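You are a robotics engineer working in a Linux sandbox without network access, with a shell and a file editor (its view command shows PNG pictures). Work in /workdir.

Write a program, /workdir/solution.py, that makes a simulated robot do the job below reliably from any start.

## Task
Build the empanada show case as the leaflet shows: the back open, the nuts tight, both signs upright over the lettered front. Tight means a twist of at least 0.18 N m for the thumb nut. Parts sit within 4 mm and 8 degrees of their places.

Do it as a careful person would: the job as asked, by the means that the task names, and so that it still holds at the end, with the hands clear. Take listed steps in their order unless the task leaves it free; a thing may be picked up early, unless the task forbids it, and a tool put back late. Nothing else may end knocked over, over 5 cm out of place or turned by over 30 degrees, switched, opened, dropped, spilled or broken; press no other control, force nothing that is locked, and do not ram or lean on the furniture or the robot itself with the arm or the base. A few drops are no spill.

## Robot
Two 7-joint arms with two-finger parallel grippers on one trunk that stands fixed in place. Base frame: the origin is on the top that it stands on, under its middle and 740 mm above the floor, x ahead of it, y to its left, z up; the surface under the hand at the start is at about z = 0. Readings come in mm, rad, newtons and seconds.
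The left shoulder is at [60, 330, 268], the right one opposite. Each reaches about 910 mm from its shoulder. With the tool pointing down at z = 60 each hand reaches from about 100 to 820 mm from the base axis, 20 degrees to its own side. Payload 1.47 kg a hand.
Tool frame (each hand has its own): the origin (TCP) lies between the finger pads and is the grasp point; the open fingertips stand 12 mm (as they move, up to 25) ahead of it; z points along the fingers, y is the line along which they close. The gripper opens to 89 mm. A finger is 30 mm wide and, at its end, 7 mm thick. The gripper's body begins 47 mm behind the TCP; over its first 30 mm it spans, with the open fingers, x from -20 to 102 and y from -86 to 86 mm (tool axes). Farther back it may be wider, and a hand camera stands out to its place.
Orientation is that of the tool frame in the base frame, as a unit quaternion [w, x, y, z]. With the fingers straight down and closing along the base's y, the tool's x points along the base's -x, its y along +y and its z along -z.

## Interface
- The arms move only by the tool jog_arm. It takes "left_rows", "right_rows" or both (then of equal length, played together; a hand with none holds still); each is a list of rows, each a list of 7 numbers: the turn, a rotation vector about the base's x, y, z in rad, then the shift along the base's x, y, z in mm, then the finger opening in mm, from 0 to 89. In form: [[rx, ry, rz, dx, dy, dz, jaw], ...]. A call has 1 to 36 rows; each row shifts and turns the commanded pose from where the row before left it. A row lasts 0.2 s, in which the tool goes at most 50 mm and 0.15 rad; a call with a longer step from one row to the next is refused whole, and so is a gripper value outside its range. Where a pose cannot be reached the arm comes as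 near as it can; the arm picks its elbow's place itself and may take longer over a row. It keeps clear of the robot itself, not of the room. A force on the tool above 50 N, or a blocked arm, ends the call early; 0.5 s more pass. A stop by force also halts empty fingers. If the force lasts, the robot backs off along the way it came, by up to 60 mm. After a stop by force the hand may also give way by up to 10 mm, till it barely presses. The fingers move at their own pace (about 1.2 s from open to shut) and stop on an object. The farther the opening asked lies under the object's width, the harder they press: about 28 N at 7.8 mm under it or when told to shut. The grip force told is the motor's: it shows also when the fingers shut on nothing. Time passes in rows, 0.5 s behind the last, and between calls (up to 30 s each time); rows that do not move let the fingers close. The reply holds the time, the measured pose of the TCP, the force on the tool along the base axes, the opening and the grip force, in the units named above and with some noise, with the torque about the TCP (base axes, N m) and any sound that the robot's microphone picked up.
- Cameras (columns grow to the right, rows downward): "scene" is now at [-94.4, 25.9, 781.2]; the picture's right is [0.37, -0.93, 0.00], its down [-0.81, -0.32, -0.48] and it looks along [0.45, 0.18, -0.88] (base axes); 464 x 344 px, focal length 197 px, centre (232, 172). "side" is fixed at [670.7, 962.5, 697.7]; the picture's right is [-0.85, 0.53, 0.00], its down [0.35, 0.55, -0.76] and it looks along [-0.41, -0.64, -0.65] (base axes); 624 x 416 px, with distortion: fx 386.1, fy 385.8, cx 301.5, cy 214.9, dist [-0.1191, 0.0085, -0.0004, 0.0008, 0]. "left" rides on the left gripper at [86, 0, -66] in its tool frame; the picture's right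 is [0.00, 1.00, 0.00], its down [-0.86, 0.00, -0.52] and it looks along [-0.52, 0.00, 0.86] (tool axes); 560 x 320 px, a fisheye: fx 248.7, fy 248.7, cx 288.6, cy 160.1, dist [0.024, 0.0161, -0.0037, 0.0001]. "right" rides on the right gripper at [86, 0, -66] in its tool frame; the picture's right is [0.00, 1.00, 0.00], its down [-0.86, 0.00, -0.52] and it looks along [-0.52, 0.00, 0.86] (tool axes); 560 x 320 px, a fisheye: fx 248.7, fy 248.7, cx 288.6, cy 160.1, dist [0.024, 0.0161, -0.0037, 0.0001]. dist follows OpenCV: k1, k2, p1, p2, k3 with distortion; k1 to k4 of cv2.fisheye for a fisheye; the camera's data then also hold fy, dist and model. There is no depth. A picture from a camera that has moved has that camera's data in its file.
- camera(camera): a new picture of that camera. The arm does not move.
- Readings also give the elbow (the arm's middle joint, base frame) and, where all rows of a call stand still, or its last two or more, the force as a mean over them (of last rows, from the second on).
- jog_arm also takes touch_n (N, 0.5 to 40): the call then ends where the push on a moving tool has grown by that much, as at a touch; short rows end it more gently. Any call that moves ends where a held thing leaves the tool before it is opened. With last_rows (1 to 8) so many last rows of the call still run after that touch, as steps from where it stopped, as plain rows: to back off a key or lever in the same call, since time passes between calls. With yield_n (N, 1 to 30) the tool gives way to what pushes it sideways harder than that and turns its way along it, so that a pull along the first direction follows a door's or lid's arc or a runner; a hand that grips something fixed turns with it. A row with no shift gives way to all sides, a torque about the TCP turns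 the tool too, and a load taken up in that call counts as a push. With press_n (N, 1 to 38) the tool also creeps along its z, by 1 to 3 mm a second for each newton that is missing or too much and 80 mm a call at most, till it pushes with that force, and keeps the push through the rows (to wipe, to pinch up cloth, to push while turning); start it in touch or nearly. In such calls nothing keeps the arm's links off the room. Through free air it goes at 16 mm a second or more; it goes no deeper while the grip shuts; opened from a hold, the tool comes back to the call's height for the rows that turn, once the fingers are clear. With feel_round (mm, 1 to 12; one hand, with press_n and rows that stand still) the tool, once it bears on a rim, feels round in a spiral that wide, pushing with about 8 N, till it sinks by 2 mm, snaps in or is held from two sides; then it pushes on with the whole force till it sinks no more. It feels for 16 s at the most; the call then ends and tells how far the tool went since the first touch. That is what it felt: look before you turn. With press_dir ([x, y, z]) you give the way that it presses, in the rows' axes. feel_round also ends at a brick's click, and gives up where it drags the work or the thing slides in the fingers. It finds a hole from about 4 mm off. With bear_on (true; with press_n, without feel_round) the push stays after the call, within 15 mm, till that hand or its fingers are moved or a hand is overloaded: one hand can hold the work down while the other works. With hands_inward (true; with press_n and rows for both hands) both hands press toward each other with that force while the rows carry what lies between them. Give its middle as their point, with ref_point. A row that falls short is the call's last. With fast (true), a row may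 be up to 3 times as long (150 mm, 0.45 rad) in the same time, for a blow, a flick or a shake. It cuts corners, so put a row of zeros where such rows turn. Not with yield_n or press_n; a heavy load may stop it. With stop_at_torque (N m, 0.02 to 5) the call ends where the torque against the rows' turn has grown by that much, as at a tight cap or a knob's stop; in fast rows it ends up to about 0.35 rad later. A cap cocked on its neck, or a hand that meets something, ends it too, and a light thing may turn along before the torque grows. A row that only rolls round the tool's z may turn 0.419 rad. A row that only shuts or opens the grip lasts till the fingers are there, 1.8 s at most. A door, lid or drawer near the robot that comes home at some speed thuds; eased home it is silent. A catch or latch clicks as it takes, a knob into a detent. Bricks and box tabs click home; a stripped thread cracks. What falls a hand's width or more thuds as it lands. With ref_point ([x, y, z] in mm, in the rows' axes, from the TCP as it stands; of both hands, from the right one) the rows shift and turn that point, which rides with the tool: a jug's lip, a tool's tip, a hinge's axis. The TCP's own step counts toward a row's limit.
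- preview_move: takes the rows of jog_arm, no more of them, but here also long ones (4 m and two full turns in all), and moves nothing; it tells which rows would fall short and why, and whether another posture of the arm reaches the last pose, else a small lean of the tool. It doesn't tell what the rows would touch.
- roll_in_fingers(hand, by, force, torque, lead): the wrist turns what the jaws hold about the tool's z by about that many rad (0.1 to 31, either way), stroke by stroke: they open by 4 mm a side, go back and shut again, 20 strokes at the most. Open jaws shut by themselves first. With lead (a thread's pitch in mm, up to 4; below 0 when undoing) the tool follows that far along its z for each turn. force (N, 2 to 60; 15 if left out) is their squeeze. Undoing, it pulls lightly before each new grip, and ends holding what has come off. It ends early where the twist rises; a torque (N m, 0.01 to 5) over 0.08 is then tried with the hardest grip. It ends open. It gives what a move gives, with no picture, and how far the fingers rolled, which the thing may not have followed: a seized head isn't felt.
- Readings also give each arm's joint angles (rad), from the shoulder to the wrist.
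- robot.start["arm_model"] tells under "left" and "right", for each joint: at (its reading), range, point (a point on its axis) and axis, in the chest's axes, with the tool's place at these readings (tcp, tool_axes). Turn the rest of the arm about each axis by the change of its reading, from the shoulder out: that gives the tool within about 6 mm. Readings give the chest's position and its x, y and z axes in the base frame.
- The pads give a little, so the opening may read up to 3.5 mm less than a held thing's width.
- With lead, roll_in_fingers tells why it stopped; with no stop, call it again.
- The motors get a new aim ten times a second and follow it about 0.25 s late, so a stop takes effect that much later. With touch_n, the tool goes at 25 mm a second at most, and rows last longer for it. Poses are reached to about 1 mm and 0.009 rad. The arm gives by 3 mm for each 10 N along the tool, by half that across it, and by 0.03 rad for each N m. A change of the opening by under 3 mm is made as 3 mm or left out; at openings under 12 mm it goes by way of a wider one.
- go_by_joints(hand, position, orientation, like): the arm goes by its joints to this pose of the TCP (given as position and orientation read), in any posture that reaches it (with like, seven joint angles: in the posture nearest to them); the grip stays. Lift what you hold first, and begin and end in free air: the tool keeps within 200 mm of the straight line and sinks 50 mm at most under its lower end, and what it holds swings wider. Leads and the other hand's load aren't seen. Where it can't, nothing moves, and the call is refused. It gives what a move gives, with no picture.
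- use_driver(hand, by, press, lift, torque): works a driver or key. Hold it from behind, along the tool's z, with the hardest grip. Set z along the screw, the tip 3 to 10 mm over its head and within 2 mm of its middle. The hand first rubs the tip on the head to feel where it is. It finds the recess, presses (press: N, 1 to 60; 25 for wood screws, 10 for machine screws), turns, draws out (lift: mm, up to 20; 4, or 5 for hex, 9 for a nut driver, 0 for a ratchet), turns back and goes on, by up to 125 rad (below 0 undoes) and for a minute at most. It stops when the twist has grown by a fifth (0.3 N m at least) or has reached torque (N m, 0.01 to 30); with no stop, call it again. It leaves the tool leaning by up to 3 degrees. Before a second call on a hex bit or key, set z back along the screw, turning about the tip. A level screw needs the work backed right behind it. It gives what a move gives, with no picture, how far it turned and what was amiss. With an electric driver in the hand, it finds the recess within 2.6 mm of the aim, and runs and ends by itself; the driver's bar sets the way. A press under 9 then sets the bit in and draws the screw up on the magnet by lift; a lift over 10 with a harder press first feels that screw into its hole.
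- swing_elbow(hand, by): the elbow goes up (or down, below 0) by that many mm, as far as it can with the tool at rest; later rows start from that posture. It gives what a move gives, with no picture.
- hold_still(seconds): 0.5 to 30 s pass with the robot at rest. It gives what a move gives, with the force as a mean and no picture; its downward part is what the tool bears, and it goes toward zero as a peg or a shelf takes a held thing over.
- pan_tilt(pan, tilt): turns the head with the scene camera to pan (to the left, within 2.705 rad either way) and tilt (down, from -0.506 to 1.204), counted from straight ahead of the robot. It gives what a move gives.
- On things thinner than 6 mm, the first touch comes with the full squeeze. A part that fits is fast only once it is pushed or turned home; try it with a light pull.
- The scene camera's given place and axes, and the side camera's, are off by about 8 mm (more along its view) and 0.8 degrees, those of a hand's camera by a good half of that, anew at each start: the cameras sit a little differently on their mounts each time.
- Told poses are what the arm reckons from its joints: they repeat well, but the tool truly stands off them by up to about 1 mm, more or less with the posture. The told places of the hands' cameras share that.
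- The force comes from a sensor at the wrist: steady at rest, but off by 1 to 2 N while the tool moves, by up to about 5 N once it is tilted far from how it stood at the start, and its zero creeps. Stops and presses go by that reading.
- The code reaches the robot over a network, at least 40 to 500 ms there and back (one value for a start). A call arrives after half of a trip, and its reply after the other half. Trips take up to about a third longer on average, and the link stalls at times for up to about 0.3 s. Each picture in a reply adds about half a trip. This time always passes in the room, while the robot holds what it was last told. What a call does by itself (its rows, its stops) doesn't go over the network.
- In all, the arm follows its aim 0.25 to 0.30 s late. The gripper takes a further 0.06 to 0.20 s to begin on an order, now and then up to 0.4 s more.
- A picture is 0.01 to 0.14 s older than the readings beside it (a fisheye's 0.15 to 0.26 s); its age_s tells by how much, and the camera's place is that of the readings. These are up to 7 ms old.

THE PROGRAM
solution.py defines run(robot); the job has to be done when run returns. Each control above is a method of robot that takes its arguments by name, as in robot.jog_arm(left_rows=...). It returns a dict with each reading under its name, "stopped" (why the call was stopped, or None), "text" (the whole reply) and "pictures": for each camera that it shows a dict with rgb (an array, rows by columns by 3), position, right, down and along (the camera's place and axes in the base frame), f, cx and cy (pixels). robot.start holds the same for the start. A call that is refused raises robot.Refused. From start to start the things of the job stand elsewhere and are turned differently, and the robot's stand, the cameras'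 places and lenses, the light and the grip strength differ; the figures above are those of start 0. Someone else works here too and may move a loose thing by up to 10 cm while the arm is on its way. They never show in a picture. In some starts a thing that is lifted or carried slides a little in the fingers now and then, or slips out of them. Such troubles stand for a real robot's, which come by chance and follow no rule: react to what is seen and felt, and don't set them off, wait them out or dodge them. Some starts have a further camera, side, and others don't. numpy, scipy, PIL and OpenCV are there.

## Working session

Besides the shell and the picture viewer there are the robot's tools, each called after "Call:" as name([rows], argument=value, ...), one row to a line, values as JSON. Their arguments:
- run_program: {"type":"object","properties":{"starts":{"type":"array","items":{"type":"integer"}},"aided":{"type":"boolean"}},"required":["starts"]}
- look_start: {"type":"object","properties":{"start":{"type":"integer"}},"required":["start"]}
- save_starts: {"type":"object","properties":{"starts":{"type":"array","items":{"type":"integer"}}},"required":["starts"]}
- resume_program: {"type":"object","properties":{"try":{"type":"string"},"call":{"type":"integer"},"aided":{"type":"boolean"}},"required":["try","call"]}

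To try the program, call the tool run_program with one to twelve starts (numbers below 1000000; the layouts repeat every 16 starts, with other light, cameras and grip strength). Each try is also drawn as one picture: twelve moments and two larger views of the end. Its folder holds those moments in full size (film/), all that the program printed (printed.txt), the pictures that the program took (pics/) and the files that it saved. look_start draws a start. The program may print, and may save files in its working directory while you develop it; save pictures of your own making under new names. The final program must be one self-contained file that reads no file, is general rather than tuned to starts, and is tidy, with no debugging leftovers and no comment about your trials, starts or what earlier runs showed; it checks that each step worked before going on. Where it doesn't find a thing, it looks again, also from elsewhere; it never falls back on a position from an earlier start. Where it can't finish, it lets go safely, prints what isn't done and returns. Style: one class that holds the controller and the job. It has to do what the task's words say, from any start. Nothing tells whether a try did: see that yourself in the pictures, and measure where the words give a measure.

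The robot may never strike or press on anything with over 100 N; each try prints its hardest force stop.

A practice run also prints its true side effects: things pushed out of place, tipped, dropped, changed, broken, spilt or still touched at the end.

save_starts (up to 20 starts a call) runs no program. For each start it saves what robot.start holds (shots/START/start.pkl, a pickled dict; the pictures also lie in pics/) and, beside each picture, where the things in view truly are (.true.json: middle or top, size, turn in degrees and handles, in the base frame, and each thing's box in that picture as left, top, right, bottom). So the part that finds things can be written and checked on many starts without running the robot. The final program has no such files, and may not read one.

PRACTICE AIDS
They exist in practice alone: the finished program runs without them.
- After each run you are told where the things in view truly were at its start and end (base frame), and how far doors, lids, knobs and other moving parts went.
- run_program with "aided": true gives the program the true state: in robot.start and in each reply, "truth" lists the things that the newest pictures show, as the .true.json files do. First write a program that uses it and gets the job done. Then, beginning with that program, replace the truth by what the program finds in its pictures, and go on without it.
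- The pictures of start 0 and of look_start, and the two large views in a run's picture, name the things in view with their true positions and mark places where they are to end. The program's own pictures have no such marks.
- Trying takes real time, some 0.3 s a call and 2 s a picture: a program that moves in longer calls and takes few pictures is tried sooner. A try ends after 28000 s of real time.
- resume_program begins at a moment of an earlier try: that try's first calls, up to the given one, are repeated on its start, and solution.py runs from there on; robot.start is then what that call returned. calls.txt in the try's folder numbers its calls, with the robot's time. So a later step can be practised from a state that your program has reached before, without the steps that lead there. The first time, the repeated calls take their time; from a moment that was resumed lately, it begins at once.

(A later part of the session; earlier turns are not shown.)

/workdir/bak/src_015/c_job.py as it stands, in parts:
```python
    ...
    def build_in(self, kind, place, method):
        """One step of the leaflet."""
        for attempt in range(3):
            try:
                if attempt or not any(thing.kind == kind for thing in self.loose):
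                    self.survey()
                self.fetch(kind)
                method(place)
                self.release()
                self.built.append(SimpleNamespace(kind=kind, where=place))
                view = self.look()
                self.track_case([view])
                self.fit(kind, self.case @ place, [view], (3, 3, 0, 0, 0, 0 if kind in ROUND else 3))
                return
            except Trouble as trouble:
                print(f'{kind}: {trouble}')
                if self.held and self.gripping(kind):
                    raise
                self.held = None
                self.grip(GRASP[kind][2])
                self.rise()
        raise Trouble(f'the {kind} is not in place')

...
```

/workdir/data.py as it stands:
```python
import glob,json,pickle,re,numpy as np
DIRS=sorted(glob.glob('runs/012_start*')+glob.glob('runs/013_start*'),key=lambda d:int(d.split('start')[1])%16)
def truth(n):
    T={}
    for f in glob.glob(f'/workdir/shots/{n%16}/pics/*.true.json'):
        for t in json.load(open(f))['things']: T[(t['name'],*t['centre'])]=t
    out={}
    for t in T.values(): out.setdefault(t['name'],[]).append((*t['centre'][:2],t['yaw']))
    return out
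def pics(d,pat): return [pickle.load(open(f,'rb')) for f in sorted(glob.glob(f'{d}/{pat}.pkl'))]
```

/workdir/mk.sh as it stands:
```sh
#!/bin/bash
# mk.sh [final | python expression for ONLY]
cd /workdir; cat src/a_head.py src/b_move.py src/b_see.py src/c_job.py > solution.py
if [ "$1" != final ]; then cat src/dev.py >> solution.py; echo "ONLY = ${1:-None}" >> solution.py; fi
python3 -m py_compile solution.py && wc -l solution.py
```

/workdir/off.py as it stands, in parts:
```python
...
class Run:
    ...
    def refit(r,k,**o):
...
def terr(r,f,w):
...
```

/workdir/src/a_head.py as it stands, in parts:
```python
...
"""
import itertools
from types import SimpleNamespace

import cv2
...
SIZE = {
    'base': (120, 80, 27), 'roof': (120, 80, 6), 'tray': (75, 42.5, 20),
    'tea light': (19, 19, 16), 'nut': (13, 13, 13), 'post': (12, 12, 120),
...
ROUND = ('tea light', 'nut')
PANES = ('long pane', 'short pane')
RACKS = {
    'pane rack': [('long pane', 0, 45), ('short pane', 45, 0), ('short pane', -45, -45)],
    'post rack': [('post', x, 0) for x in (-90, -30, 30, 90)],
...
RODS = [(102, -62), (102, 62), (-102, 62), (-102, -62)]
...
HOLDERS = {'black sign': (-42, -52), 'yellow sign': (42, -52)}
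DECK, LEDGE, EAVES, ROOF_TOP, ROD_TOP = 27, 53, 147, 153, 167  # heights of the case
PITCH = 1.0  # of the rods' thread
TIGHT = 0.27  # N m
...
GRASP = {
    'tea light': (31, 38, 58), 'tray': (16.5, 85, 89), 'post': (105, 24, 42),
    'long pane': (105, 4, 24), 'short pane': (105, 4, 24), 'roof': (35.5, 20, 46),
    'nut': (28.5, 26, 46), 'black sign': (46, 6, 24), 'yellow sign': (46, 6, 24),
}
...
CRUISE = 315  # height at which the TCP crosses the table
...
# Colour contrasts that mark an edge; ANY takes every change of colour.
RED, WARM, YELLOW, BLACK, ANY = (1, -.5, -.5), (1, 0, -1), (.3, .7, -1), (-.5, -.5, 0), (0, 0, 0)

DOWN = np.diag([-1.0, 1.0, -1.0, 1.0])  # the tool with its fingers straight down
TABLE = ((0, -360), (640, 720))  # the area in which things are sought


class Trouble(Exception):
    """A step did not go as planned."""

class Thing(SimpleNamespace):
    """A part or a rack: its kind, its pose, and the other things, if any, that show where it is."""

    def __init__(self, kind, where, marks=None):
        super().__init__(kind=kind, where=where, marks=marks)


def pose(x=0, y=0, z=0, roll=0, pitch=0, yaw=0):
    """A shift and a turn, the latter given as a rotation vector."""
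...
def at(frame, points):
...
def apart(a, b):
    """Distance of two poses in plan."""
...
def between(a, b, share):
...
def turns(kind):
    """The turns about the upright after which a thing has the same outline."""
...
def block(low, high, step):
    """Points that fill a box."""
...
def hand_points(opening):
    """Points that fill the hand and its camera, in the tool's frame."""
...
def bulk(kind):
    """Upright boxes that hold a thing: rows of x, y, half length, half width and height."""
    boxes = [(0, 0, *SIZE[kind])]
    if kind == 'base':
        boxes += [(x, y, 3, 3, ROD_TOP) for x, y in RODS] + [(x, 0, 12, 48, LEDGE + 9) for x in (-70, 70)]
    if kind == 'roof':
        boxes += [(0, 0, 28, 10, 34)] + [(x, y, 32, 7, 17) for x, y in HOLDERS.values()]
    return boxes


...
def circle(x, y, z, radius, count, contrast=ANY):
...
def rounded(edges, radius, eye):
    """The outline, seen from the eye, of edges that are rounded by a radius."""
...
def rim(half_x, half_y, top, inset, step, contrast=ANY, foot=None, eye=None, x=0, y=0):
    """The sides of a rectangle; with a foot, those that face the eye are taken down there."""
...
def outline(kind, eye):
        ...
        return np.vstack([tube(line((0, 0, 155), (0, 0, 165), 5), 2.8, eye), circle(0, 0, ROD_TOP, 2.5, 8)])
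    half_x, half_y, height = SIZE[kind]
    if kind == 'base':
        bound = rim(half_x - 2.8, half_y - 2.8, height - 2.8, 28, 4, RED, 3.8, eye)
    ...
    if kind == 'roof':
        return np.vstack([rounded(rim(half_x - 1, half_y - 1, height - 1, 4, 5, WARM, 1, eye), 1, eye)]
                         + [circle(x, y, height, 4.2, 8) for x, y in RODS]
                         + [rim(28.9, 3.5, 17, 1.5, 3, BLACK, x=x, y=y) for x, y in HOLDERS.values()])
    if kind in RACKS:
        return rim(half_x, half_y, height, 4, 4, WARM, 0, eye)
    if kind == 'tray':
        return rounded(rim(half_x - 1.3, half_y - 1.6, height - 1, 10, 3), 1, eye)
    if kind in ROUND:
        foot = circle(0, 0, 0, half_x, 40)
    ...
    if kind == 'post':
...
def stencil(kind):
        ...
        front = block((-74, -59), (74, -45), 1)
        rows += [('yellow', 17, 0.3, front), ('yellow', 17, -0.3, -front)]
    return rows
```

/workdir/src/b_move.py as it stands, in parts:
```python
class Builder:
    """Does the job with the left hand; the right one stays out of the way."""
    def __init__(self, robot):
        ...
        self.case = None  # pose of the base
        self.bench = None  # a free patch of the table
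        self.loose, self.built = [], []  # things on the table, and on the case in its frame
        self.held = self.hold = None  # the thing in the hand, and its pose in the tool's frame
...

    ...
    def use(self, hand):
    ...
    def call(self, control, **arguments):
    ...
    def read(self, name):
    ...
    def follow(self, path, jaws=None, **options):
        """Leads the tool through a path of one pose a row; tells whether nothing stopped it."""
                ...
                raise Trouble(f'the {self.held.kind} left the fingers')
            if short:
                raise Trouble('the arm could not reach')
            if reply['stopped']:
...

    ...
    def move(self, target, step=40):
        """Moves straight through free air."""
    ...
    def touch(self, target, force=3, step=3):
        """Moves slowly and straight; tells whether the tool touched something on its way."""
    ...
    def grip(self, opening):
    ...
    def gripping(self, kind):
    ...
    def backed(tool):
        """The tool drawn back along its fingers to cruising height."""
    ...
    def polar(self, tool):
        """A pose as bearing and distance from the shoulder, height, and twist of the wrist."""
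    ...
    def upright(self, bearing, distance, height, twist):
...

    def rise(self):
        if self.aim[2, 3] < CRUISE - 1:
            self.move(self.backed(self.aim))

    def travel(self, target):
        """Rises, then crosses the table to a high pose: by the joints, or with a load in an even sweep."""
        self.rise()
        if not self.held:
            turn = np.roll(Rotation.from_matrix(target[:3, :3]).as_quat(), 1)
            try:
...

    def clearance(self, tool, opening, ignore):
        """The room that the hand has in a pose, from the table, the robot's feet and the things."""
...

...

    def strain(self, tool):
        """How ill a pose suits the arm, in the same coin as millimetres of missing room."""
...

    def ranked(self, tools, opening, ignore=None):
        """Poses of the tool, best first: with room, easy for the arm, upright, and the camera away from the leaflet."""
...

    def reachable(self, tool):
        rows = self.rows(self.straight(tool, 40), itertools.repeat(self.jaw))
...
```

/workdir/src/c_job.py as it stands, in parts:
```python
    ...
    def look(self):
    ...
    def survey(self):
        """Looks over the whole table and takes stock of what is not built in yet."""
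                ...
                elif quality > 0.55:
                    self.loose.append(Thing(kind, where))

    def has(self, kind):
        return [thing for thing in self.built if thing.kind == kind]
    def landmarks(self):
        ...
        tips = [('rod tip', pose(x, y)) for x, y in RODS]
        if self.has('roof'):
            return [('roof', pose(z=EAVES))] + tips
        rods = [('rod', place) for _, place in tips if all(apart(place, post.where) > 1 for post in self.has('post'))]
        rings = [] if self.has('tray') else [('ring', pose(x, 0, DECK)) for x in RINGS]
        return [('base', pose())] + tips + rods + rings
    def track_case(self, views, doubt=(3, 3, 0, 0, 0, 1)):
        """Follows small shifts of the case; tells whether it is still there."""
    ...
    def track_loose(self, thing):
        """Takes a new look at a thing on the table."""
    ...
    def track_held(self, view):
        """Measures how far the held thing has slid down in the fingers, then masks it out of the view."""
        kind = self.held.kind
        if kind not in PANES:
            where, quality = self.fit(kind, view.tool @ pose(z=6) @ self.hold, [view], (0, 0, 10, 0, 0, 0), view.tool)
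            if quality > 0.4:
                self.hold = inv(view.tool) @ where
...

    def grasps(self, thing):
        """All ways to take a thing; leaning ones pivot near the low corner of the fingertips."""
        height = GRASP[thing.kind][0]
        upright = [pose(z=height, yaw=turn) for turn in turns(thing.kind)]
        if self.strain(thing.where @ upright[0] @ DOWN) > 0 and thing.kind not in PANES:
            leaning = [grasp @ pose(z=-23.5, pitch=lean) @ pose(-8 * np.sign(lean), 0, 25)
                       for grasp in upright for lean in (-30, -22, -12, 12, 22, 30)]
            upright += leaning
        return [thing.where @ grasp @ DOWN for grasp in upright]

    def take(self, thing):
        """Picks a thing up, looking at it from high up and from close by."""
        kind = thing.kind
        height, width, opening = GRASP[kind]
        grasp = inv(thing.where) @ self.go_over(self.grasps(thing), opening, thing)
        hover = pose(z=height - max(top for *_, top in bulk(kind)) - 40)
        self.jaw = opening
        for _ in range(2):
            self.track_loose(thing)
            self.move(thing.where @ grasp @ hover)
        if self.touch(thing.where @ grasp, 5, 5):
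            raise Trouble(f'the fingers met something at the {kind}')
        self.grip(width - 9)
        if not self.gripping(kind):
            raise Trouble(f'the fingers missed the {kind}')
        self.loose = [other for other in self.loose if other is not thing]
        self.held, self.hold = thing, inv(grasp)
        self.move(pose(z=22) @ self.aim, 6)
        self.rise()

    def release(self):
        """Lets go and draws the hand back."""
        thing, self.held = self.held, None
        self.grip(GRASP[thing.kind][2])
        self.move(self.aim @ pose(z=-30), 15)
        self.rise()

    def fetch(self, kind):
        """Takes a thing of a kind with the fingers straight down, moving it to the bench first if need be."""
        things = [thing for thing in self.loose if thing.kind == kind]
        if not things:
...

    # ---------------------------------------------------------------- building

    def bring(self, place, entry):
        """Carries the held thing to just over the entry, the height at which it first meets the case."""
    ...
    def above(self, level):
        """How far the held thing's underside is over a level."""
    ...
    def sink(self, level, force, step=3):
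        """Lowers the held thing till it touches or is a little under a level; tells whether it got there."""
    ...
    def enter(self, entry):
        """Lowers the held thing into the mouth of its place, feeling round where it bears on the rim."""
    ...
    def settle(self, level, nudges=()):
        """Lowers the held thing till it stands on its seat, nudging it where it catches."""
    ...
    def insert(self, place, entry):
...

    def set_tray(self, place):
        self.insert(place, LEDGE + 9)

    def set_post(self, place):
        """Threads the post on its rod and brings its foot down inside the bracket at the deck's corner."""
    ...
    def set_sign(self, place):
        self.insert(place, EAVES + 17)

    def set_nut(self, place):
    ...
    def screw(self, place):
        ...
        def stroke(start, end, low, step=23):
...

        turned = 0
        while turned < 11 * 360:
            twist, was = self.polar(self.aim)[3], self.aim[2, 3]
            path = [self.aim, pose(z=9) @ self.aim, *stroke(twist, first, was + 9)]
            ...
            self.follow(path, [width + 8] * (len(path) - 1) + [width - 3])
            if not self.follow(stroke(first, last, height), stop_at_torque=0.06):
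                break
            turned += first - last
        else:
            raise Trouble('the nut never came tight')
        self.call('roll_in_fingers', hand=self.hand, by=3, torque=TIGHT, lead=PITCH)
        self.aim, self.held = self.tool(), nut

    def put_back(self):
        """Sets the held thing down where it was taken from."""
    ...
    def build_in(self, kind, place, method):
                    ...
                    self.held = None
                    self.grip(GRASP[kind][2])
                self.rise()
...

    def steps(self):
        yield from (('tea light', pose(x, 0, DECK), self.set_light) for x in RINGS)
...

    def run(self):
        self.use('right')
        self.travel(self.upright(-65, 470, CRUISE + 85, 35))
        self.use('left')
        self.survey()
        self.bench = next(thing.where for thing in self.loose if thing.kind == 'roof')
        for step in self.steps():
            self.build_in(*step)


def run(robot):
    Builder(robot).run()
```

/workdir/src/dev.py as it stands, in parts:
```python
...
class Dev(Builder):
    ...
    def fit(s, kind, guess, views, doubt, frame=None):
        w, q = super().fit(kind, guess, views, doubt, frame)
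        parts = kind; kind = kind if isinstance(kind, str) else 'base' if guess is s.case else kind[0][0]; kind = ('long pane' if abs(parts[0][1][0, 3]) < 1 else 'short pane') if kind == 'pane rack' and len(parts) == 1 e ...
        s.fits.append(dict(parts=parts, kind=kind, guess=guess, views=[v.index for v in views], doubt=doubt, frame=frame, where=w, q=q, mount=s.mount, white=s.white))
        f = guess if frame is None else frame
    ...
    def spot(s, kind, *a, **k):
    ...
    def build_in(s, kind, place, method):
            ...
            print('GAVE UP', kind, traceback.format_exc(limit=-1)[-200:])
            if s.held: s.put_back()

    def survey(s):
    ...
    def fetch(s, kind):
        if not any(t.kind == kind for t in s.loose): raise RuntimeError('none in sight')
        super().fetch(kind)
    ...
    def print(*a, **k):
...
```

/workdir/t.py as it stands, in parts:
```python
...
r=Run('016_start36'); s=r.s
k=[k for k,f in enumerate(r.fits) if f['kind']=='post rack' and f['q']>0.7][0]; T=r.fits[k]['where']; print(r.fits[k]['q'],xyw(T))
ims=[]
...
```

View /workdir/v/a.png

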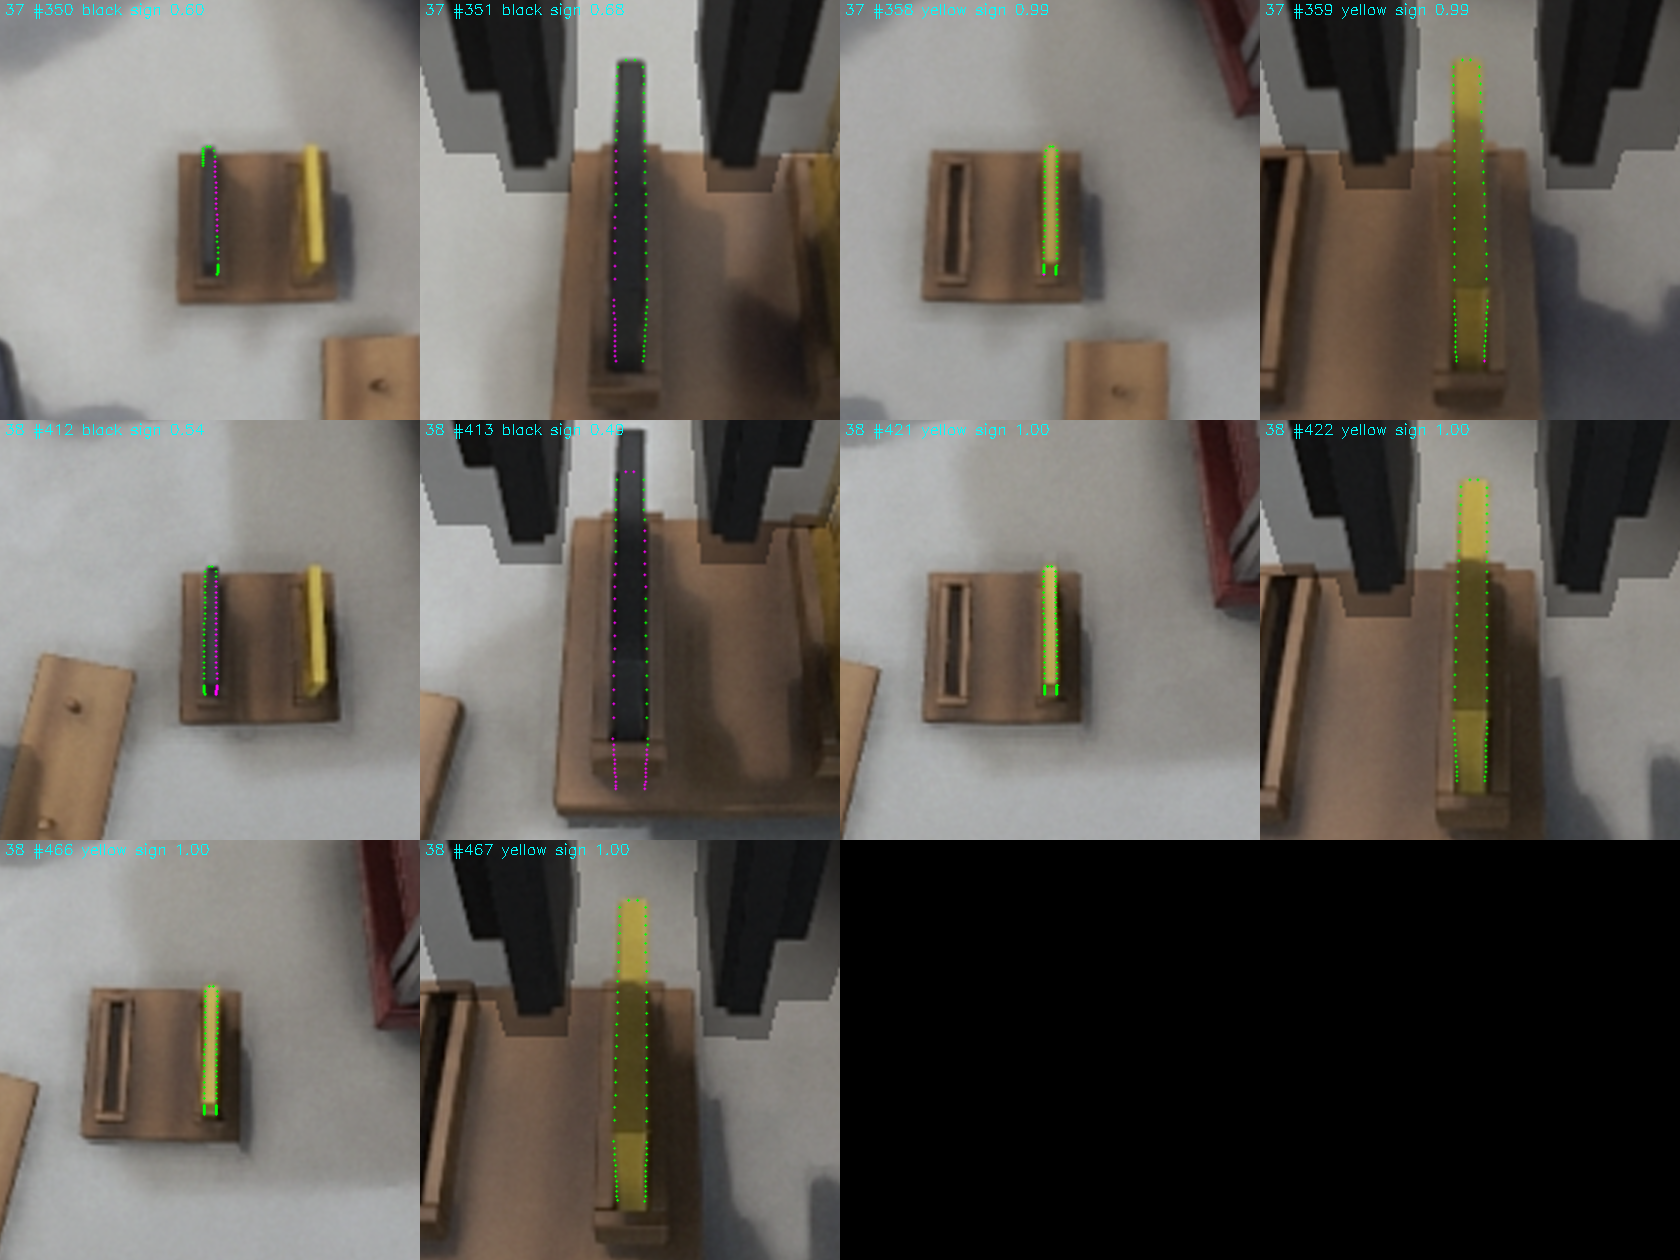

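```bash
cd /workdir; sed -i "s/and f\['q'\]>0.7\]\[0\]/][0]/" t.py; python3 t.py; grep -a "roll {" runs/016_start3[3678]/log.txt runs/016_start43/log.txt| sed -E 's/  */ /g; s/left joints allow[^]]*\]//' | cut -c1-330 | head -3;  grep -a -h "fingers rolled" runs/016_*/log.txt | sed -E 's/.*fingers rolled/rolled/' | cut -c1-200
```

```text
0.6122222222222222 [ 217.55 -148.03  104.63]
rolled: 3.002 strokes: 2
rolled: 0.175 strokes: 2 stopped: the twist at the wrist rose to the torque asked for
rolled: 2.478 strokes: 5 stopped: the twist at the wrist rose to the torque asked for
rolled: 0.175 strokes: 2 stopped: the twist at the wrist rose to the torque asked for
rolled: 0.175 strokes: 2 stopped: the twist at the wrist rose to the torque asked for
rolled: 0.175 strokes: 2 stopped: the twist at the wrist rose to the torque asked for
rolled: 0.471 strokes: 2 stopped: the twist at the wrist rose to the torque asked for
rolled: 3.002 strokes: 3
rolled: 3.002 strokes: 2
rolled: 3.002 strokes: 2
rolled: 0.175 strokes: 2 stopped: the twist at the wrist rose to the torque asked for
rolled: 0.175 strokes: 2 stopped: the twist at the wrist rose to the torque asked for
rolled: 0.349 strokes: 2 stopped: the twist at the wrist rose to the torque asked for
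rolled: 0.349 strokes: 2 stopped: the twist at the wrist rose to the torque asked for
rolled: 1.431 strokes: 4 stopped: the twist at the wrist rose to the torque asked for
rolled: 0.454 strokes: 2 stopped: the twist at the wrist rose to the torque asked for
rolled: 3.002 strokes: 2
```

View /workdir/v/a.png

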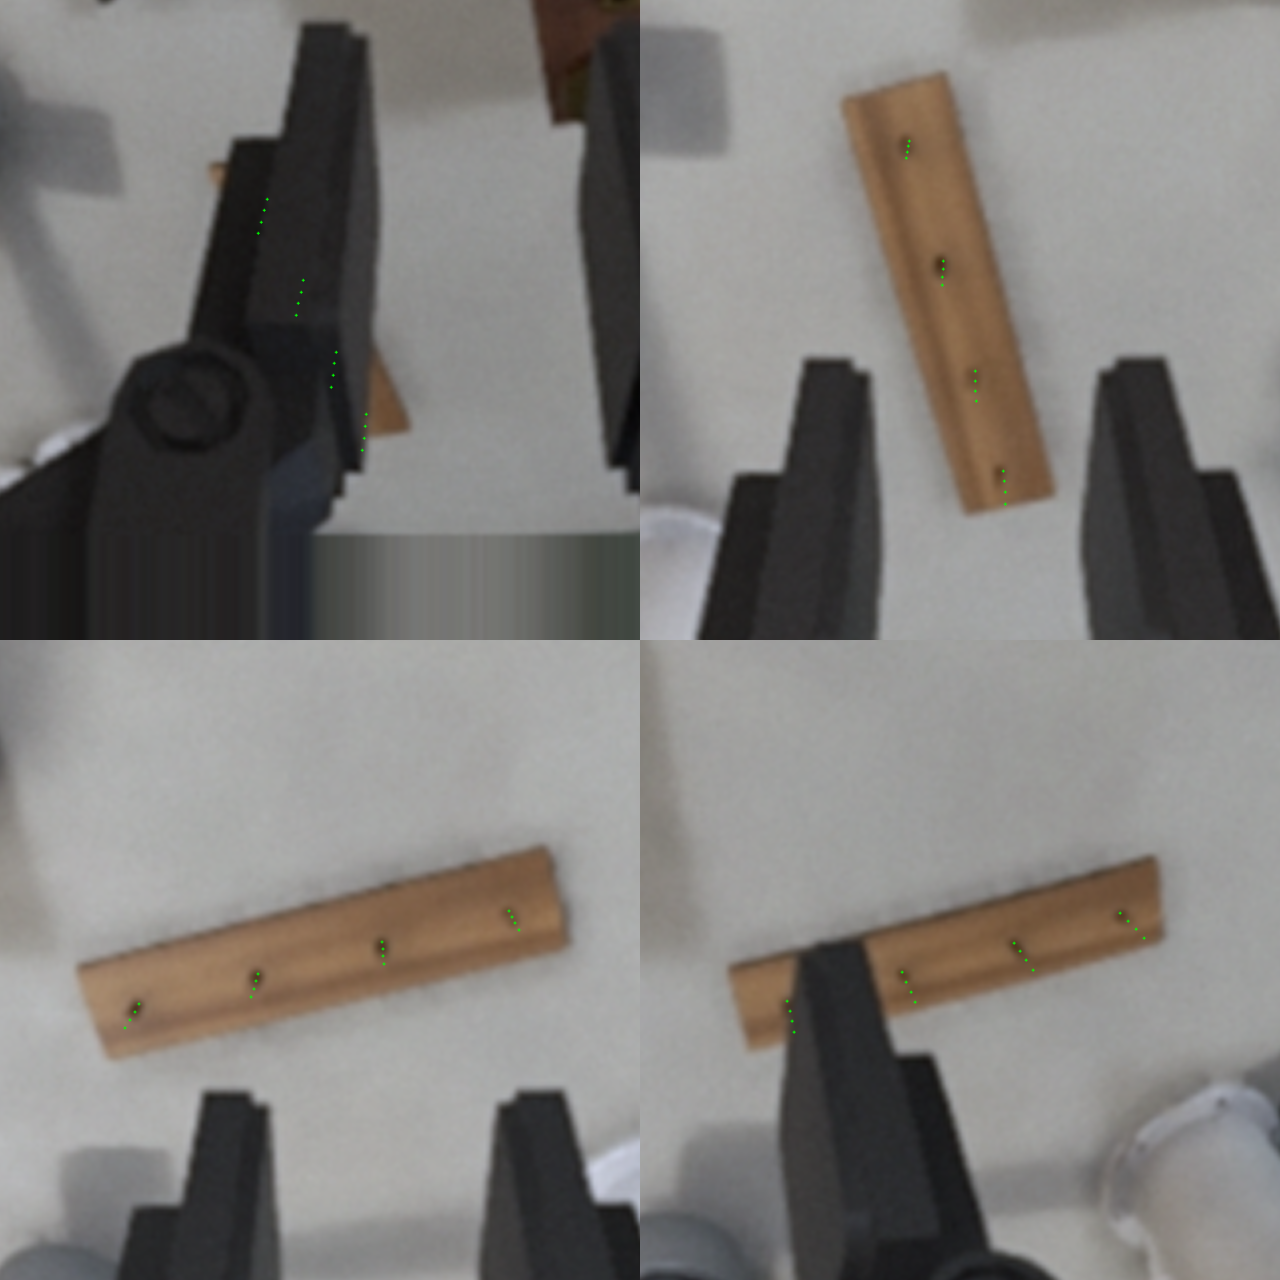

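```bash
cd /workdir; mkdir -p bak/017; cp src/* bak/017/; python3 - <<'E'
import re
p='src/a_head.py'; s=open(p).read()
s=s.replace("'roof': (120, 80, 6)","'roof': (120, 80, 8)")
s=s.replace("PANES = ('long pane', 'short pane')\n","PANES = ('long pane', 'short pane')\nSIGNS = ('black sign', 'yellow sign')\n")
s=s.replace("DECK, LEDGE, EAVES, ROOF_TOP, ROD_TOP = 27, 53, 147, 153, 167  # heights of the case\n",
"HANDLE = 4  # how far the roof's handle lies behind its middle\nDECK, LEDGE, EAVES, ROOF_TOP, HOLDER_TOP, ROD_TOP = 27, 53, 147, 155, 166, 167  # heights of the case\n")
s=s.replace("'roof': (35.5, 20, 46)","'roof': (37, 20, 46)")
s=s.replace("RED, WARM, YELLOW, BLACK, ANY = (1, -.5, -.5), (1, 0, -1), (.3, .7, -1), (-.5, -.5, 0), (0, 0, 0)",
"RED, WARM, YELLOW, DARK, BLACK, ANY = (1, -.5, -.5), (1, 0, -1), (.3, .7, -1), (-.5, -.5, 0), (-1.3, 0, .8), (0, 0, 0)")
s=s.replace("boxes += [(0, 0, 28, 10, 34)] + [(x, y, 32, 7, 17) for","boxes += [(0, HANDLE, 28, 10, 34)] + [(x, y, 32, 7, 19) for")
s=s.replace("""        return np.vstack([rounded(rim(half_x - 1, half_y - 1, height - 1, 4, 5, WARM, 1, eye), 1, eye)]
                         + [circle(x, y, height, 4.2, 8) for x, y in RODS]
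                         + [rim(28.9, 3.5, 17, 1.5, 3, BLACK, x=x, y=y) for x, y in HOLDERS.values()])
""","""        return np.vstack([rounded(rim(half_x - 0.5, half_y - 0.5, height - 0.5, 4, 5, WARM, 0.5, eye), 0.5, eye)]
                         + [rim(28.7, 3.6, HOLDER_TOP - EAVES, 1.5, 3, DARK, x=x, y=y) for x, y in HOLDERS.values()])
""")
s=s.replace("""        return rounded(rim(half_x - 1.3, half_y - 1.6, height - 1, 10, 3), 1, eye)
""","""        sides, corners = rim(73.8, 41, height - 0.2, 8, 5, DARK), circle(0, 0, height - 0.2, 6.5, 48, DARK)
        corners[:, :2] += np.sign(corners[:, :2]) * [67.3, 34.5]
        wall_shows = np.cross(sides[:, 3:6], eye - sides[:, :3])[:, 2] > 0.05 * eye[2]
        return np.vstack([sides[wall_shows], corners[np.arange(48) % 12 > 0]])
""")
s=s.replace("rows += [('yellow', 17, 0.3, front), ('yellow', 17, -0.3, -front)]","rows += [('yellow', 19, 0.3, front), ('yellow', 19, -0.3, -front)]")
open(p,'w').write(s)
E
cat > t.py <<'E'
from off import *
R=[Run(d[5:]) for d in sorted(glob.glob('runs/016*'))]
for r in R:
    for k,f in enumerate(r.fits):
        v=r.views[f['views'][-1]]
        if f['kind'] in('roof','tray') and f['frame'] is not None and k%2:
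            t=[t for t in v['truth'] if f['kind'] in t['name']]
            g=f['guess']@pose(y=-4*(f['kind']=='roof')*(abs((inv(v['tool'])@f['guess'])[1,3])<1))
            w,q=r.refit(k,doubt=(4,0,10,0,3,0),guess=g)
            if t: print(r.d[-2:],k,f['kind'],'q%.2f'%q,(at(w,[0,0,t[0]['size'][2]/2])-t[0]['centre'])@v['tool'][:3,:3],'tilt %.1f'%np.degrees(np.arccos(w[2,2])),t[0]['tilt'])
E
python3 t.py | awk 'NR%2' | head -50
cat > t2.py <<'E'
from off import *
R=[Run(d[5:]) for d in sorted(glob.glob('runs/016*'))]
for r in R:
    for k,f in enumerate(r.fits):
        if f['kind'].endswith('sign') and len(f['views'])==1 and f['frame'] is None and f['guess'][2,3]<50:
            w,q=r.refit(k); y=24 if f['kind'][0]=='y' else -24
            w2,q2=r.refit(k,parts=[(f['kind'],pose()),('sign rack',pose(0,-y,-8))])
            print(r.d[-2:],k,f['kind'],round(r.views[f['views'][0]]['tool'][2,3]),round(q,2),terr(r,f,w),round(q2,2),terr(r,f,w2))
E
python3 t2.py
```

```text
33 57 tray q0.72 [-1.19 -0.05  0.49] tilt 0.7 1
33 105 roof q0.75 [ 0.61  0.15 -0.6 ] tilt 0.4 0
33 109 roof q0.83 [ 0.4   0.79 -0.62] tilt 0.3 0
33 113 roof q0.95 [ 1.64 -0.53  0.12] tilt 0.2 0
33 157 roof q0.72 [ 0.92  0.29 -0.76] tilt 0.5 0
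33 161 roof q0.99 [ 0.31  0.56 -0.46] tilt 1.9 2
34 101 tray q0.86 [-0.76 -0.37  0.43] tilt 0.3 0
36 59 tray q0.64 [-1.59 -0.45  0.06] tilt 0.2 0
36 63 tray q0.62 [-2.18 -0.32 -0.48] tilt 2.7 3
36 153 roof q0.93 [-1.06 -0.44 -1.08] tilt 0.1 0
37 57 tray q0.56 [0.47 0.18 0.96] tilt 0.2 0
37 303 roof q0.73 [0.27 0.72 0.11] tilt 0.2 0
38 261 roof q0.67 [-1.38  0.45  0.96] tilt 0.5 0
38 265 roof q0.71 [-1.11  0.33  1.82] tilt 4.9 5
38 311 roof q0.71 [-1.22  1.1  -0.27] tilt 0.2 0
38 315 roof q0.70 [-0.88  0.46  0.23] tilt 0.1 0
38 361 roof q0.69 [-1.49  0.86  0.66] tilt 0.2 0
43 101 tray q0.91 [-1.22 -0.13 -1.09] tilt 0.6 0
43 417 roof q0.97 [ 1.09  0.27 -0.37] tilt 0.2 0
36 200 black sign 315 0.72 [-0.11 -0.46  1.39] 0.75 [-0.24 -0.03  0.92]
36 201 black sign 92 1.0 [0.08 0.33 0.34] 0.83 [0.04 0.37 0.4 ]
36 246 black sign 315 1.0 [-0.31  0.06 -0.  ] 0.82 [-0.12 -0.06  0.8 ]
36 247 black sign 92 1.0 [-0.24  0.48 -0.31] 0.8 [-0.24  0.48 -0.12]
36 256 yellow sign 315 1.0 [-0.09  0.14  0.09] 0.99 [-0.18  0.32  0.13]
36 257 yellow sign 92 0.9 [0.23 0.67 0.26] 0.9 [0.16 0.98 0.28]
37 350 black sign 315 0.66 [ 2.11 -1.35 -2.52] 0.72 [ 0.5  -0.54  0.31]
37 351 black sign 92 0.74 [ 0.14 -0.53  0.91] 0.68 [-0.08 -0.34  0.12]
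37 358 yellow sign 315 0.99 [ 0.3  -0.73  0.16] 0.96 [ 0.41 -0.39  0.33]
37 359 yellow sign 92 0.99 [-0.12 -0.32  0.85] 0.93 [0.23 0.67 0.69]
38 412 black sign 315 0.72 [ 0.97 -1.63  0.91] 0.74 [ 1.13 -1.87  0.58]
38 413 black sign 92 0.66 [ 0.59 -1.3  -0.02] 0.7 [ 0.56 -1.23  0.1 ]
38 421 yellow sign 315 1.0 [ 2.15 -0.72  0.21] 0.98 [ 2.22 -0.69  0.  ]
38 422 yellow sign 92 1.0 [ 0.92 -0.14 -0.15] 0.94 [ 1.   -0.15 -0.23]
38 466 yellow sign 314 1.0 [ 1.86 -0.37  0.32] 0.98 [1.51 0.65 0.03]
38 467 yellow sign 92 1.0 [0.58 0.19 0.03] 0.94 [ 0.56  0.7  -0.19]
```

```bash
cd /workdir; cat > t.py <<'E'
from off import *
R=[Run(d[5:]) for d in sorted(glob.glob('runs/01[456]*'))]
out={}
for r in R:
    for k,f in enumerate(r.fits):
        if f['frame'] is None and len(f['views'])==1 and f['doubt'][0]==3 and f['kind']!='base':
            g=f['guess'].copy()
            if g[2,3]==153: g[2,3]=155
            w,q=r.refit(k,guess=g); w0,q0=r.refit(k,guess=g@pose(12,9)); out.setdefault(f['kind'],[]).append('%.2f/%.1f/%.2f'%(q,apart(w,g),q0))
for k,v in out.items(): print(k,*v)
E
python3 t.py
```

```text
tea light 0.88/0.3/0.31 0.88/0.5/0.27 0.86/0.8/0.27 0.86/1.2/0.22 0.86/0.6/0.27 0.84/0.5/0.31 0.90/1.3/0.10 0.90/0.7/0.23 0.88/0.6/0.20 0.88/0.5/0.16 0.90/0.3/0.16 0.90/1.5/0.29 0.90/0.8/0.06 0.88/0.3/0.27 0.88/0.1/0.16 0.86/1.5/0.18 0.90/1.4/0.24 0.92/1.4/0.24 0.86/1.1/0.22 0.86/1.2/0.22
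tray 0.72/2.2/0.35 0.64/0.6/0.34 0.61/1.0/0.35 0.65/2.3/0.35 0.67/0.6/0.31 0.87/1.7/0.39 0.81/1.1/0.31
post 0.94/0.6/0.31 0.91/1.1/0.26 0.86/1.2/0.30 0.86/0.6/0.34 0.97/1.5/0.34 0.93/0.5/0.35 0.95/0.8/0.34 0.92/0.8/0.33 0.86/1.4/0.29 0.95/0.3/0.52 0.86/0.7/0.31 0.91/1.1/0.37 0.87/0.8/0.38 0.95/0.5/0.30 0.95/0.4/0.35 0.91/0.6/0.23 0.95/0.6/0.36 0.97/0.5/0.41 0.83/0.9/0.31 0.97/0.6/0.41 0.87/1.0/0.37 0.82/0.6/0.27 0.74/0.3/0.25 0.96/0.5/0.39 0.96/1.7/0.35 0.95/0.5/0.40 0.89/1.1/0.30 0.82/1.0/0.21 0.78/1.4/0.34 0.87/1.2/0.34 0.92/0.8/0.40 0.86/0.6/0.26 0.97/0.7/0.36 0.86/0.2/0.34 0.79/0.5/0.29 0.96/0.9/0.37 0.92/0.5/0.32
short pane 0.54/3.5/0.35 0.38/4.6/0.49 0.47/4.9/0.42 0.41/2.5/0.56 0.43/4.4/0.50 0.45/4.5/0.53 0.41/4.5/0.38
long pane 0.34/3.1/0.31 0.50/4.4/0.29 0.46/8.3/0.31 0.44/3.8/0.27 0.42/6.3/0.34
roof 0.98/1.5/0.25 0.98/1.9/0.19 0.96/0.8/0.20 0.96/1.2/0.23 0.90/0.8/0.21
nut 0.54/1.2/0.29 0.78/1.3/0.31 0.77/1.8/0.29 0.82/1.6/0.29 0.86/1.2/0.26 0.68/1.1/0.08 0.60/0.9/0.26 0.91/1.2/0.34 0.88/0.8/0.20 0.86/0.5/0.20 0.69/1.4/0.35 0.75/1.2/0.48 0.88/1.4/0.32 0.77/1.3/0.22 0.77/2.6/0.38 0.45/1.7/0.32 0.65/1.3/0.21
black sign 1.00/0.0/0.26 0.88/1.2/0.23 0.85/3.0/0.26
yellow sign 0.87/1.0/0.04 0.83/0.6/0.45 0.91/1.8/0.35
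```

```bash
cd /workdir; python3 - <<'E'
p='src/a_head.py'; s=open(p).read()
s=s.replace("import itertools\n","import itertools\nfrom contextlib import suppress\n")
s=s.replace("""class Thing(""",'''class OutOfReach(Trouble):
    """The arm could not follow."""


class Thing(''')
s=s.replace("TABLE = ((0, -360), (640, 720))  # the area in which things are sought\n",
"TABLE = ((0, -360), (640, 720))  # the area in which things are sought\nBENCH = ((210, -120), (330, 560))  # the area in which things may be set down\n")
open(p,'w').write(s)

p='src/b_move.py'; s=open(p).read()
s=s.replace("        self.bench = None  # a free patch of the table\n","")
s=s.replace("""            if short:
                raise Trouble('the arm could not reach')""","""            if short:
                raise OutOfReach('the arm could not reach')""")
s=s.replace("""    def rise(self):
        if self.aim[2, 3] < CRUISE - 1:
            self.move(self.backed(self.aim))
""",'''    def rise(self):
        """Draws the hand back to cruising height, if need be towards the middle of the table."""
        for share in (0, 0.2, 0.5):
            if self.aim[2, 3] < CRUISE - 3:
                target = self.backed(self.aim)
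                target[:2, 3] += share * (np.mean(TABLE, 0) - target[:2, 3])
                with suppress(OutOfReach):
                    self.move(target)
''')
a=s.index("    def clearance("); b=s.index("    def strain(")
s=s[:a]+'''    def room(self, points, ignore=None):
        """How far some points keep from the things and from the robot's own upright parts."""
        things = [(thing.kind, thing.where) for thing in self.loose if thing is not ignore]
        things += [(thing.kind, self.case @ thing.where) for thing in self.built] + [('base', self.case)]
        middle, gaps = points.mean(0), []
        for kind, where in things:
            if norm(where[:2, 3] - middle[:2]) < 380:
                local = at(inv(where), points)
                gaps += [(abs(local - [x, y, -999]) - [half_x, half_y, top + 999]).max(1).min()
                         for x, y, half_x, half_y, top in bulk(kind)]
        x, y, z = self.shoulder
        for x, y, radius, low, high in ((x, y, 50, 0, z + 60), (x, y, 64, 0, 12), (x, -y, 64, 0, z),
                                        (x, -y, 135, z - 90, z + 130), (0, 0, 25, 0, 800), (20, 0, 55, 0, 115)):
            gaps.append(np.max([norm(points[:, :2] - [x, y], axis=1) - radius,
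                                low - points[:, 2], points[:, 2] - high], 0).min())
        return min(gaps)

    def clearance(self, tool, opening, ignore):
        """The room that the hand has in a pose; its camera also has to clear the table."""
        return min(self.room(at(tool, hand_points(opening)), ignore), at(tool, [115, 0, -47])[2])

'''+s[b:]
a=s.index("    def reachable(")
s=s[:a]+'''    def reachable(self, stops):
        """Tells whether the tool can go straight from each of some poses to the next."""
        path = [between(a, b, k / 8) for a, b in zip([self.aim, *stops], stops) for k in range(1, 9)]
        rows = self.rows(path, itertools.repeat(self.jaw))
        return 'every row is in reach' in self.call('preview_move', **{f'{self.hand}_rows': rows})['text']

    def go_over(self, tools, opening, ignore=None, lift=0):
        """Brings the hand high over the best of some poses that it can reach and leave, and returns that pose."""
        for tool in self.ranked(tools, opening, ignore)[:8]:
            with suppress(OutOfReach):
                self.travel(pose(z=CRUISE - tool[2, 3]) @ tool if self.held else self.backed(tool))
                if self.reachable([tool, pose(z=lift) @ tool, self.backed(pose(z=lift) @ tool)]):
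                    return tool
        raise OutOfReach('the arm could not reach')
'''
open(p,'w').write(s)

p='src/c_job.py'; s=open(p).read()
s=s.replace("""                    self.loose.append(Thing(kind, where))

    def has""","""                    marks = [(kind, pose()), (rack.kind, inv(slot))] if kind in SIGNS else None
                    self.loose.append(Thing(kind, where, marks))

    def has""")
s=s.replace("""        if self.has('roof'):
            return [('roof', pose(z=EAVES))] + tips
""","""        if self.has('roof'):
            nuts = [('nut', nut.where) for nut in self.has('nut')]
            return [('roof', pose(z=EAVES))] + nuts + tips[len(nuts):]
""")
s=s.replace("""        if kind not in PANES:
            where, quality = self.fit(kind, view.tool @ pose(z=6) @ self.hold, [view], (0, 0, 10, 0, 0, 0), view.tool)
""","""        if kind not in PANES + SIGNS:
            doubt = (4, 0, 10, 0, 3, 0) if kind in ('tray', 'roof') else (0, 0, 10, 0, 0, 0)
            where, quality = self.fit(kind, view.tool @ pose(z=4) @ self.hold, [view], doubt, view.tool)
""")
a=s.index("    def grasps("); b=s.index("    # ---------------------------------------------------------------- building")
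s=s[:a]+'''    def grasps(self, thing):
        """All ways to take a thing; leaning ones pivot near the low corner of the fingertips."""
        kind = thing.kind
        grasps = [pose(0, HANDLE * (kind == 'roof'), GRASP[kind][0], yaw=turn) for turn in turns(kind)]
        leans = (30, 42, 54) if kind == 'post' else (12, 22, 30) if kind in ROUND else ()
        first = thing.where @ grasps[0] @ DOWN
        if self.strain(first) > 0 or apart(first, pose(*self.shoulder * [1, -1, 1])) < 230:
            grasps += [grasp @ pose(z=-23.5, pitch=side * lean) @ pose(-8 * side, 0, 25)
                       for grasp in grasps for lean in leans for side in (1, -1)]
        return [thing.where @ grasp @ DOWN for grasp in grasps]

    def take(self, thing):
        """Picks a thing up, looking at it from high up and from close by."""
        kind = thing.kind
        height, width, opening = GRASP[kind]
        lift = 0 if kind in ROUND else 26  # straight up, out of its rack
        grasp = inv(thing.where) @ self.go_over(self.grasps(thing), opening, thing, lift)
        hover = pose(z=height - max(top for *_, top in bulk(kind)) - 40)
        self.jaw = opening
        for _ in range(2):
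            self.track_loose(thing)
            self.move(thing.where @ grasp @ hover)
        if self.touch(thing.where @ grasp, 5, 5):
            raise Trouble(f'the fingers met something at the {kind}')
        self.grip(width - 9)
        if not self.gripping(kind):
            raise Trouble(f'the fingers missed the {kind}')
        self.loose = [other for other in self.loose if other is not thing]
        self.held, self.hold = thing, inv(grasp)
        self.move(pose(z=lift) @ self.aim if lift else self.aim @ pose(z=-22), 6)
        self.rise()

    def release(self):
        """Lets go and draws the hand back."""
        thing, self.held = self.held, None
        self.grip(GRASP[thing.kind][2])
        self.move(self.aim @ pose(z=-30), 15)
        self.rise()

    def fetch(self, kind):
        """Takes a thing of a kind with the fingers straight down, moving it to a free spot first if need be."""
        things = [thing for thing in self.loose if thing.kind == kind]
        if not things:
            raise Trouble(f'no {kind} is in sight')
        thing = min(things, key=lambda thing: apart(thing.where, self.case))
        self.take(thing)
        if self.hold[2, 2] > -0.995:
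            self.set_down()
            self.take(thing)

    def free_spots(self):
        """Poses on open patches of the table near the hand."""
        def cost(spot):
            return (10 * max(0, 75 - self.room(spot[None, :3, 3])) + 10 * self.strain(spot @ pose(z=30) @ DOWN)
                    + apart(spot, self.aim) / 3)

        spots = sorted((pose(x, y) for x, y in block(*BENCH, 30)), key=cost)[:5]
        return [spot @ pose(yaw=turn) for spot in spots for turn in range(0, 360, 45)]

    def set_down(self):
        """Stands the held thing on a free patch of the table; a wide or thin one goes back to where it was."""
        thing = self.held
        spots = self.free_spots() if thing.kind in (*ROUND, 'post') else [thing.where]
        thing.where = self.go_over([spot @ inv(self.hold) for spot in spots], GRASP[thing.kind][2]) @ self.hold
        self.track_held(self.look())
        self.move(pose(z=40) @ thing.where @ inv(self.hold))
        if thing.kind in PANES + SIGNS:
            self.enter(thing.where[2, 3] + 10)
        self.sink(thing.where[2, 3], 2)
        self.loose.append(thing)
        self.release()

'''+s[b:]
s=s.replace("""    def set_tray(self, place):
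        self.insert(place, LEDGE + 9)
""","""    def set_tray(self, place):
        self.bring(place, LEDGE + 9)
        self.settle(LEDGE, [pose(x, y, -10) for x, y in ((2.5, 0), (-2.5, 0), (0, 2.5), (0, -2.5))])
""")
s=s.replace("""        self.insert(place, EAVES + 17)
""",'''        """Touches the roof with the sign, which may have slid in the fingers, then puts it in its holder."""
        self.bring(place, HOLDER_TOP + 8)
        over = self.aim
        self.move(pose(*15 * self.case[:3, 1]) @ over)
        if not self.touch(pose(z=-self.above(ROOF_TOP) - 6) @ self.aim, 2):
            raise Trouble('the sign met no roof')
        self.hold = pose(z=self.above(ROOF_TOP)) @ self.hold
        self.move(pose(z=HOLDER_TOP - ROOF_TOP + 4) @ self.aim)
        self.move(pose(z=self.aim[2, 3] - over[2, 3]) @ over, 10)
        self.enter(HOLDER_TOP)
        self.settle(ROOF_TOP)
''')
s=s.replace("stop_at_torque=0.06","stop_at_torque=0.1")
s=s.replace("""        self.call('roll_in_fingers', hand=self.hand, by=3, torque=TIGHT, lead=PITCH)
        self.aim, self.held = self.tool(), nut
""","""        for _ in range(8):
            reply = self.call('roll_in_fingers', hand=self.hand, by=6, torque=TIGHT, lead=PITCH)
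            self.aim = self.tool()
            if 'rose to the torque' in reply['text']:
                self.held = nut
                return
        raise Trouble('the nut never came tight')
""")
s=s.replace("""        turned = 0
        while turned < 11 * 360:
""","""        for _ in range(int(10 * 360 / (first - last))):
""").replace("""            turned += first - last
        else:
            raise Trouble('the nut never came tight')
""","")
a=s.index("    def put_back("); b=s.index("    def steps(")
s=s[:a]+'''    def look_across(self, where, turns):
        """A view of a place from the handiest of some directions."""
        self.go_over([where @ pose(z=CRUISE - where[2, 3], yaw=turn) @ pose(x=-70) @ DOWN for turn in turns], self.jaw)
        return self.look()

    def in_place(self, kind, place):
        """Checks in a picture, and if in doubt in a second one, that a part is where it belongs."""
        for across in (False, True)[kind in PANES:]:
            view = self.look_across(self.case @ place, (90, -90)) if across else self.look()
            self.track_case([view])
            where, quality = self.fit(kind, self.case @ place, [view], (3, 3, 0, 0, 0, 0 if kind in ROUND else 2))
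            if quality > 0.5 and apart(where, self.case @ place) < 4:
                return True
        return False

    def clear_hand(self):
        """Frees the hand after a mishap, setting down what it still holds."""
        if self.held and self.gripping(self.held.kind):
            self.rise()
            self.set_down()
        self.held = None
        self.grip(min(89, self.read('width') + 18))
        self.rise()

    def attempt(self, kind, place, method):
        self.fetch(kind)
        for again in (False, True, True):
            try:
                method(place)
                break
            except Trouble as trouble:
                if not (self.held and self.gripping(kind)):
                    raise
                print(f'{kind}: {trouble}')
                self.rise()
        else:
            raise Trouble(f'the {kind} would not go in')
        self.release()
        self.built.append(Thing(kind, place))
        if not self.in_place(kind, place):
            print(f'{kind}: it does not show in its place')

    def build_in(self, kind, place, method):
        """One step of the leaflet."""
        for again in range(4):
            try:
                if again or not any(thing.kind == kind for thing in self.loose):
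                    self.clear_hand()
                    self.survey()
                return self.attempt(kind, place, method)
            except (Trouble, self.robot.Refused) as trouble:
                print(f'{kind}: {trouble}')
        raise Trouble(f'the {kind} is not in place')

'''+s[b:]
a=s.index("    def run(self)")
s=s[:a]+'''    def run(self):
        steps = list(self.steps())
        try:
            self.use('right')
            self.travel(self.upright(-65, 470, CRUISE + 85, 35))
            self.use('left')
            for step in steps:
                self.build_in(*step)
        except (Trouble, self.robot.Refused) as trouble:
            with suppress(Trouble, self.robot.Refused):
                self.clear_hand()
            print(f'Stopped: {trouble}. Not done:', ', '.join(kind for kind, *_ in steps[len(self.built):]))
        else:
            print('The show case is built.')


def run(robot):
    Builder(robot).run()
'''
open(p,'w').write(s)

p='src/dev.py'; s=open(p).read()
s=s.replace("""            if s.held: s.put_back()
""","""            if s.held: s.clear_hand()
""")
open(p,'w').write(s)
E
./mk.sh; sed -n '/def settle/,/def insert/p' src/c_job.py
```

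```text
1211 solution.py
    def settle(self, level, nudges=()):
        """Lowers the held thing till it stands on its seat, nudging it where it catches."""
        if self.above(level) > 30:
            self.sink(level + 20, 7, 5)
        start = self.aim
        for nudge in (None, *nudges):
            if nudge is not None:
                self.move(pose(z=self.aim[2, 3] + 2 - start[2, 3]) @ start @ nudge)
            if self.sink(level, 6, 2):
                if self.above(level) < -3.5:
                    raise Trouble(f'the {self.held.kind} met no seat')
                return
        raise Trouble(f'the {self.held.kind} would not go home')

    def insert(self, place, entry):
```

```bash
cd /workdir; python3 - <<'E'
p='src/c_job.py'; s=open(p).read()
s=s.replace("""            where, quality = self.fit(kind, view.tool @ pose(z=4) @ self.hold, [view], doubt, view.tool)
""","""            where, quality = self.fit(kind, view.tool @ self.hold @ pose(z=-4), [view], doubt)
""")
s=s.replace("def clear_hand(self):","def clear_hand(self, kind):").replace("if self.held and self.gripping(self.held.kind):\n            self.rise()","if self.held and self.gripping(kind):\n            self.rise()")
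s=s.replace("self.grip(min(89, self.read('width') + 18))","self.grip(GRASP[kind][2])")
s=s.replace("""                    self.clear_hand()
                    self.survey()""","""                    self.clear_hand(kind)
                    self.survey()""")
s=s.replace("""            with suppress(Trouble, self.robot.Refused):
                self.clear_hand()
            print(f'Stopped: {trouble}. Not done:', ', '.join(kind for kind, *_ in steps[len(self.built):]))
""","""            left = [kind for kind, *_ in steps[len(self.built):]]
            with suppress(Trouble, self.robot.Refused):
                self.clear_hand(left[0])
            print(f'Stopped: {trouble}. Not done:', ', '.join(left))
""")
a=s.index("        for _ in range(int(10 * 360"); b=s.index("        for _ in range(8):\n            reply")
s=s[:a]+'''        with suppress(OutOfReach):
            for _ in range(int(10 * 360 / (first - last))):
                twist, was = self.polar(self.aim)[3], self.aim[2, 3]
                path = [self.aim, pose(z=9) @ self.aim, *stroke(twist, first, was + 9)]
                height = max(floor, height - PITCH * (first - last) / 360)
                path += [self.upright(bearing, distance, height, first)] * 2
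                self.follow(path, [width + 8] * (len(path) - 1) + [width - 4])
                tight = not self.follow(stroke(first, last, height), stop_at_torque=0.1)
                if not self.gripping('nut'):
                    raise Trouble('the nut came off its rod')
                if tight:
                    break
'''+s[b:]
open(p,'w').write(s)
p='src/dev.py'; s=open(p).read()
s=s.replace("s.clear_hand()","s.clear_hand(kind)")
s=s.replace("w, q = super().fit(kind, guess, views, doubt, frame)\n","w, q = super().fit(kind, guess, views, doubt, frame)\n        if s.held and kind == s.held.kind and doubt[2]: frame = guess\n")
s=s.replace("""        if not any(t.kind == kind for t in s.loose): raise RuntimeError('none in sight')""","""        if not any(t.kind == kind for t in s.loose): raise RuntimeError('none in sight')""")
open(p,'w').write(s)
E
grep -n "frame" src/b_see.py src/c_job.py | grep -v '"""'; ./mk.sh '[3,4,5,6]'
```

```text
src/b_see.py:152:    def fit(self, parts, guess, views, doubt, frame=None):
src/b_see.py:157:        frame = guess if frame is None else frame
src/b_see.py:160:        moves = [frame @ pose(*axis / 10) @ inv(frame) for axis in axes]
src/b_see.py:162:            where = frame @ pose(*change @ axes) @ inv(frame) @ guess
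src/b_see.py:179:        return frame @ pose(*change @ axes) @ inv(frame) @ guess, np.mean(found & (abs(offsets) < 1))
1217 solution.py
```

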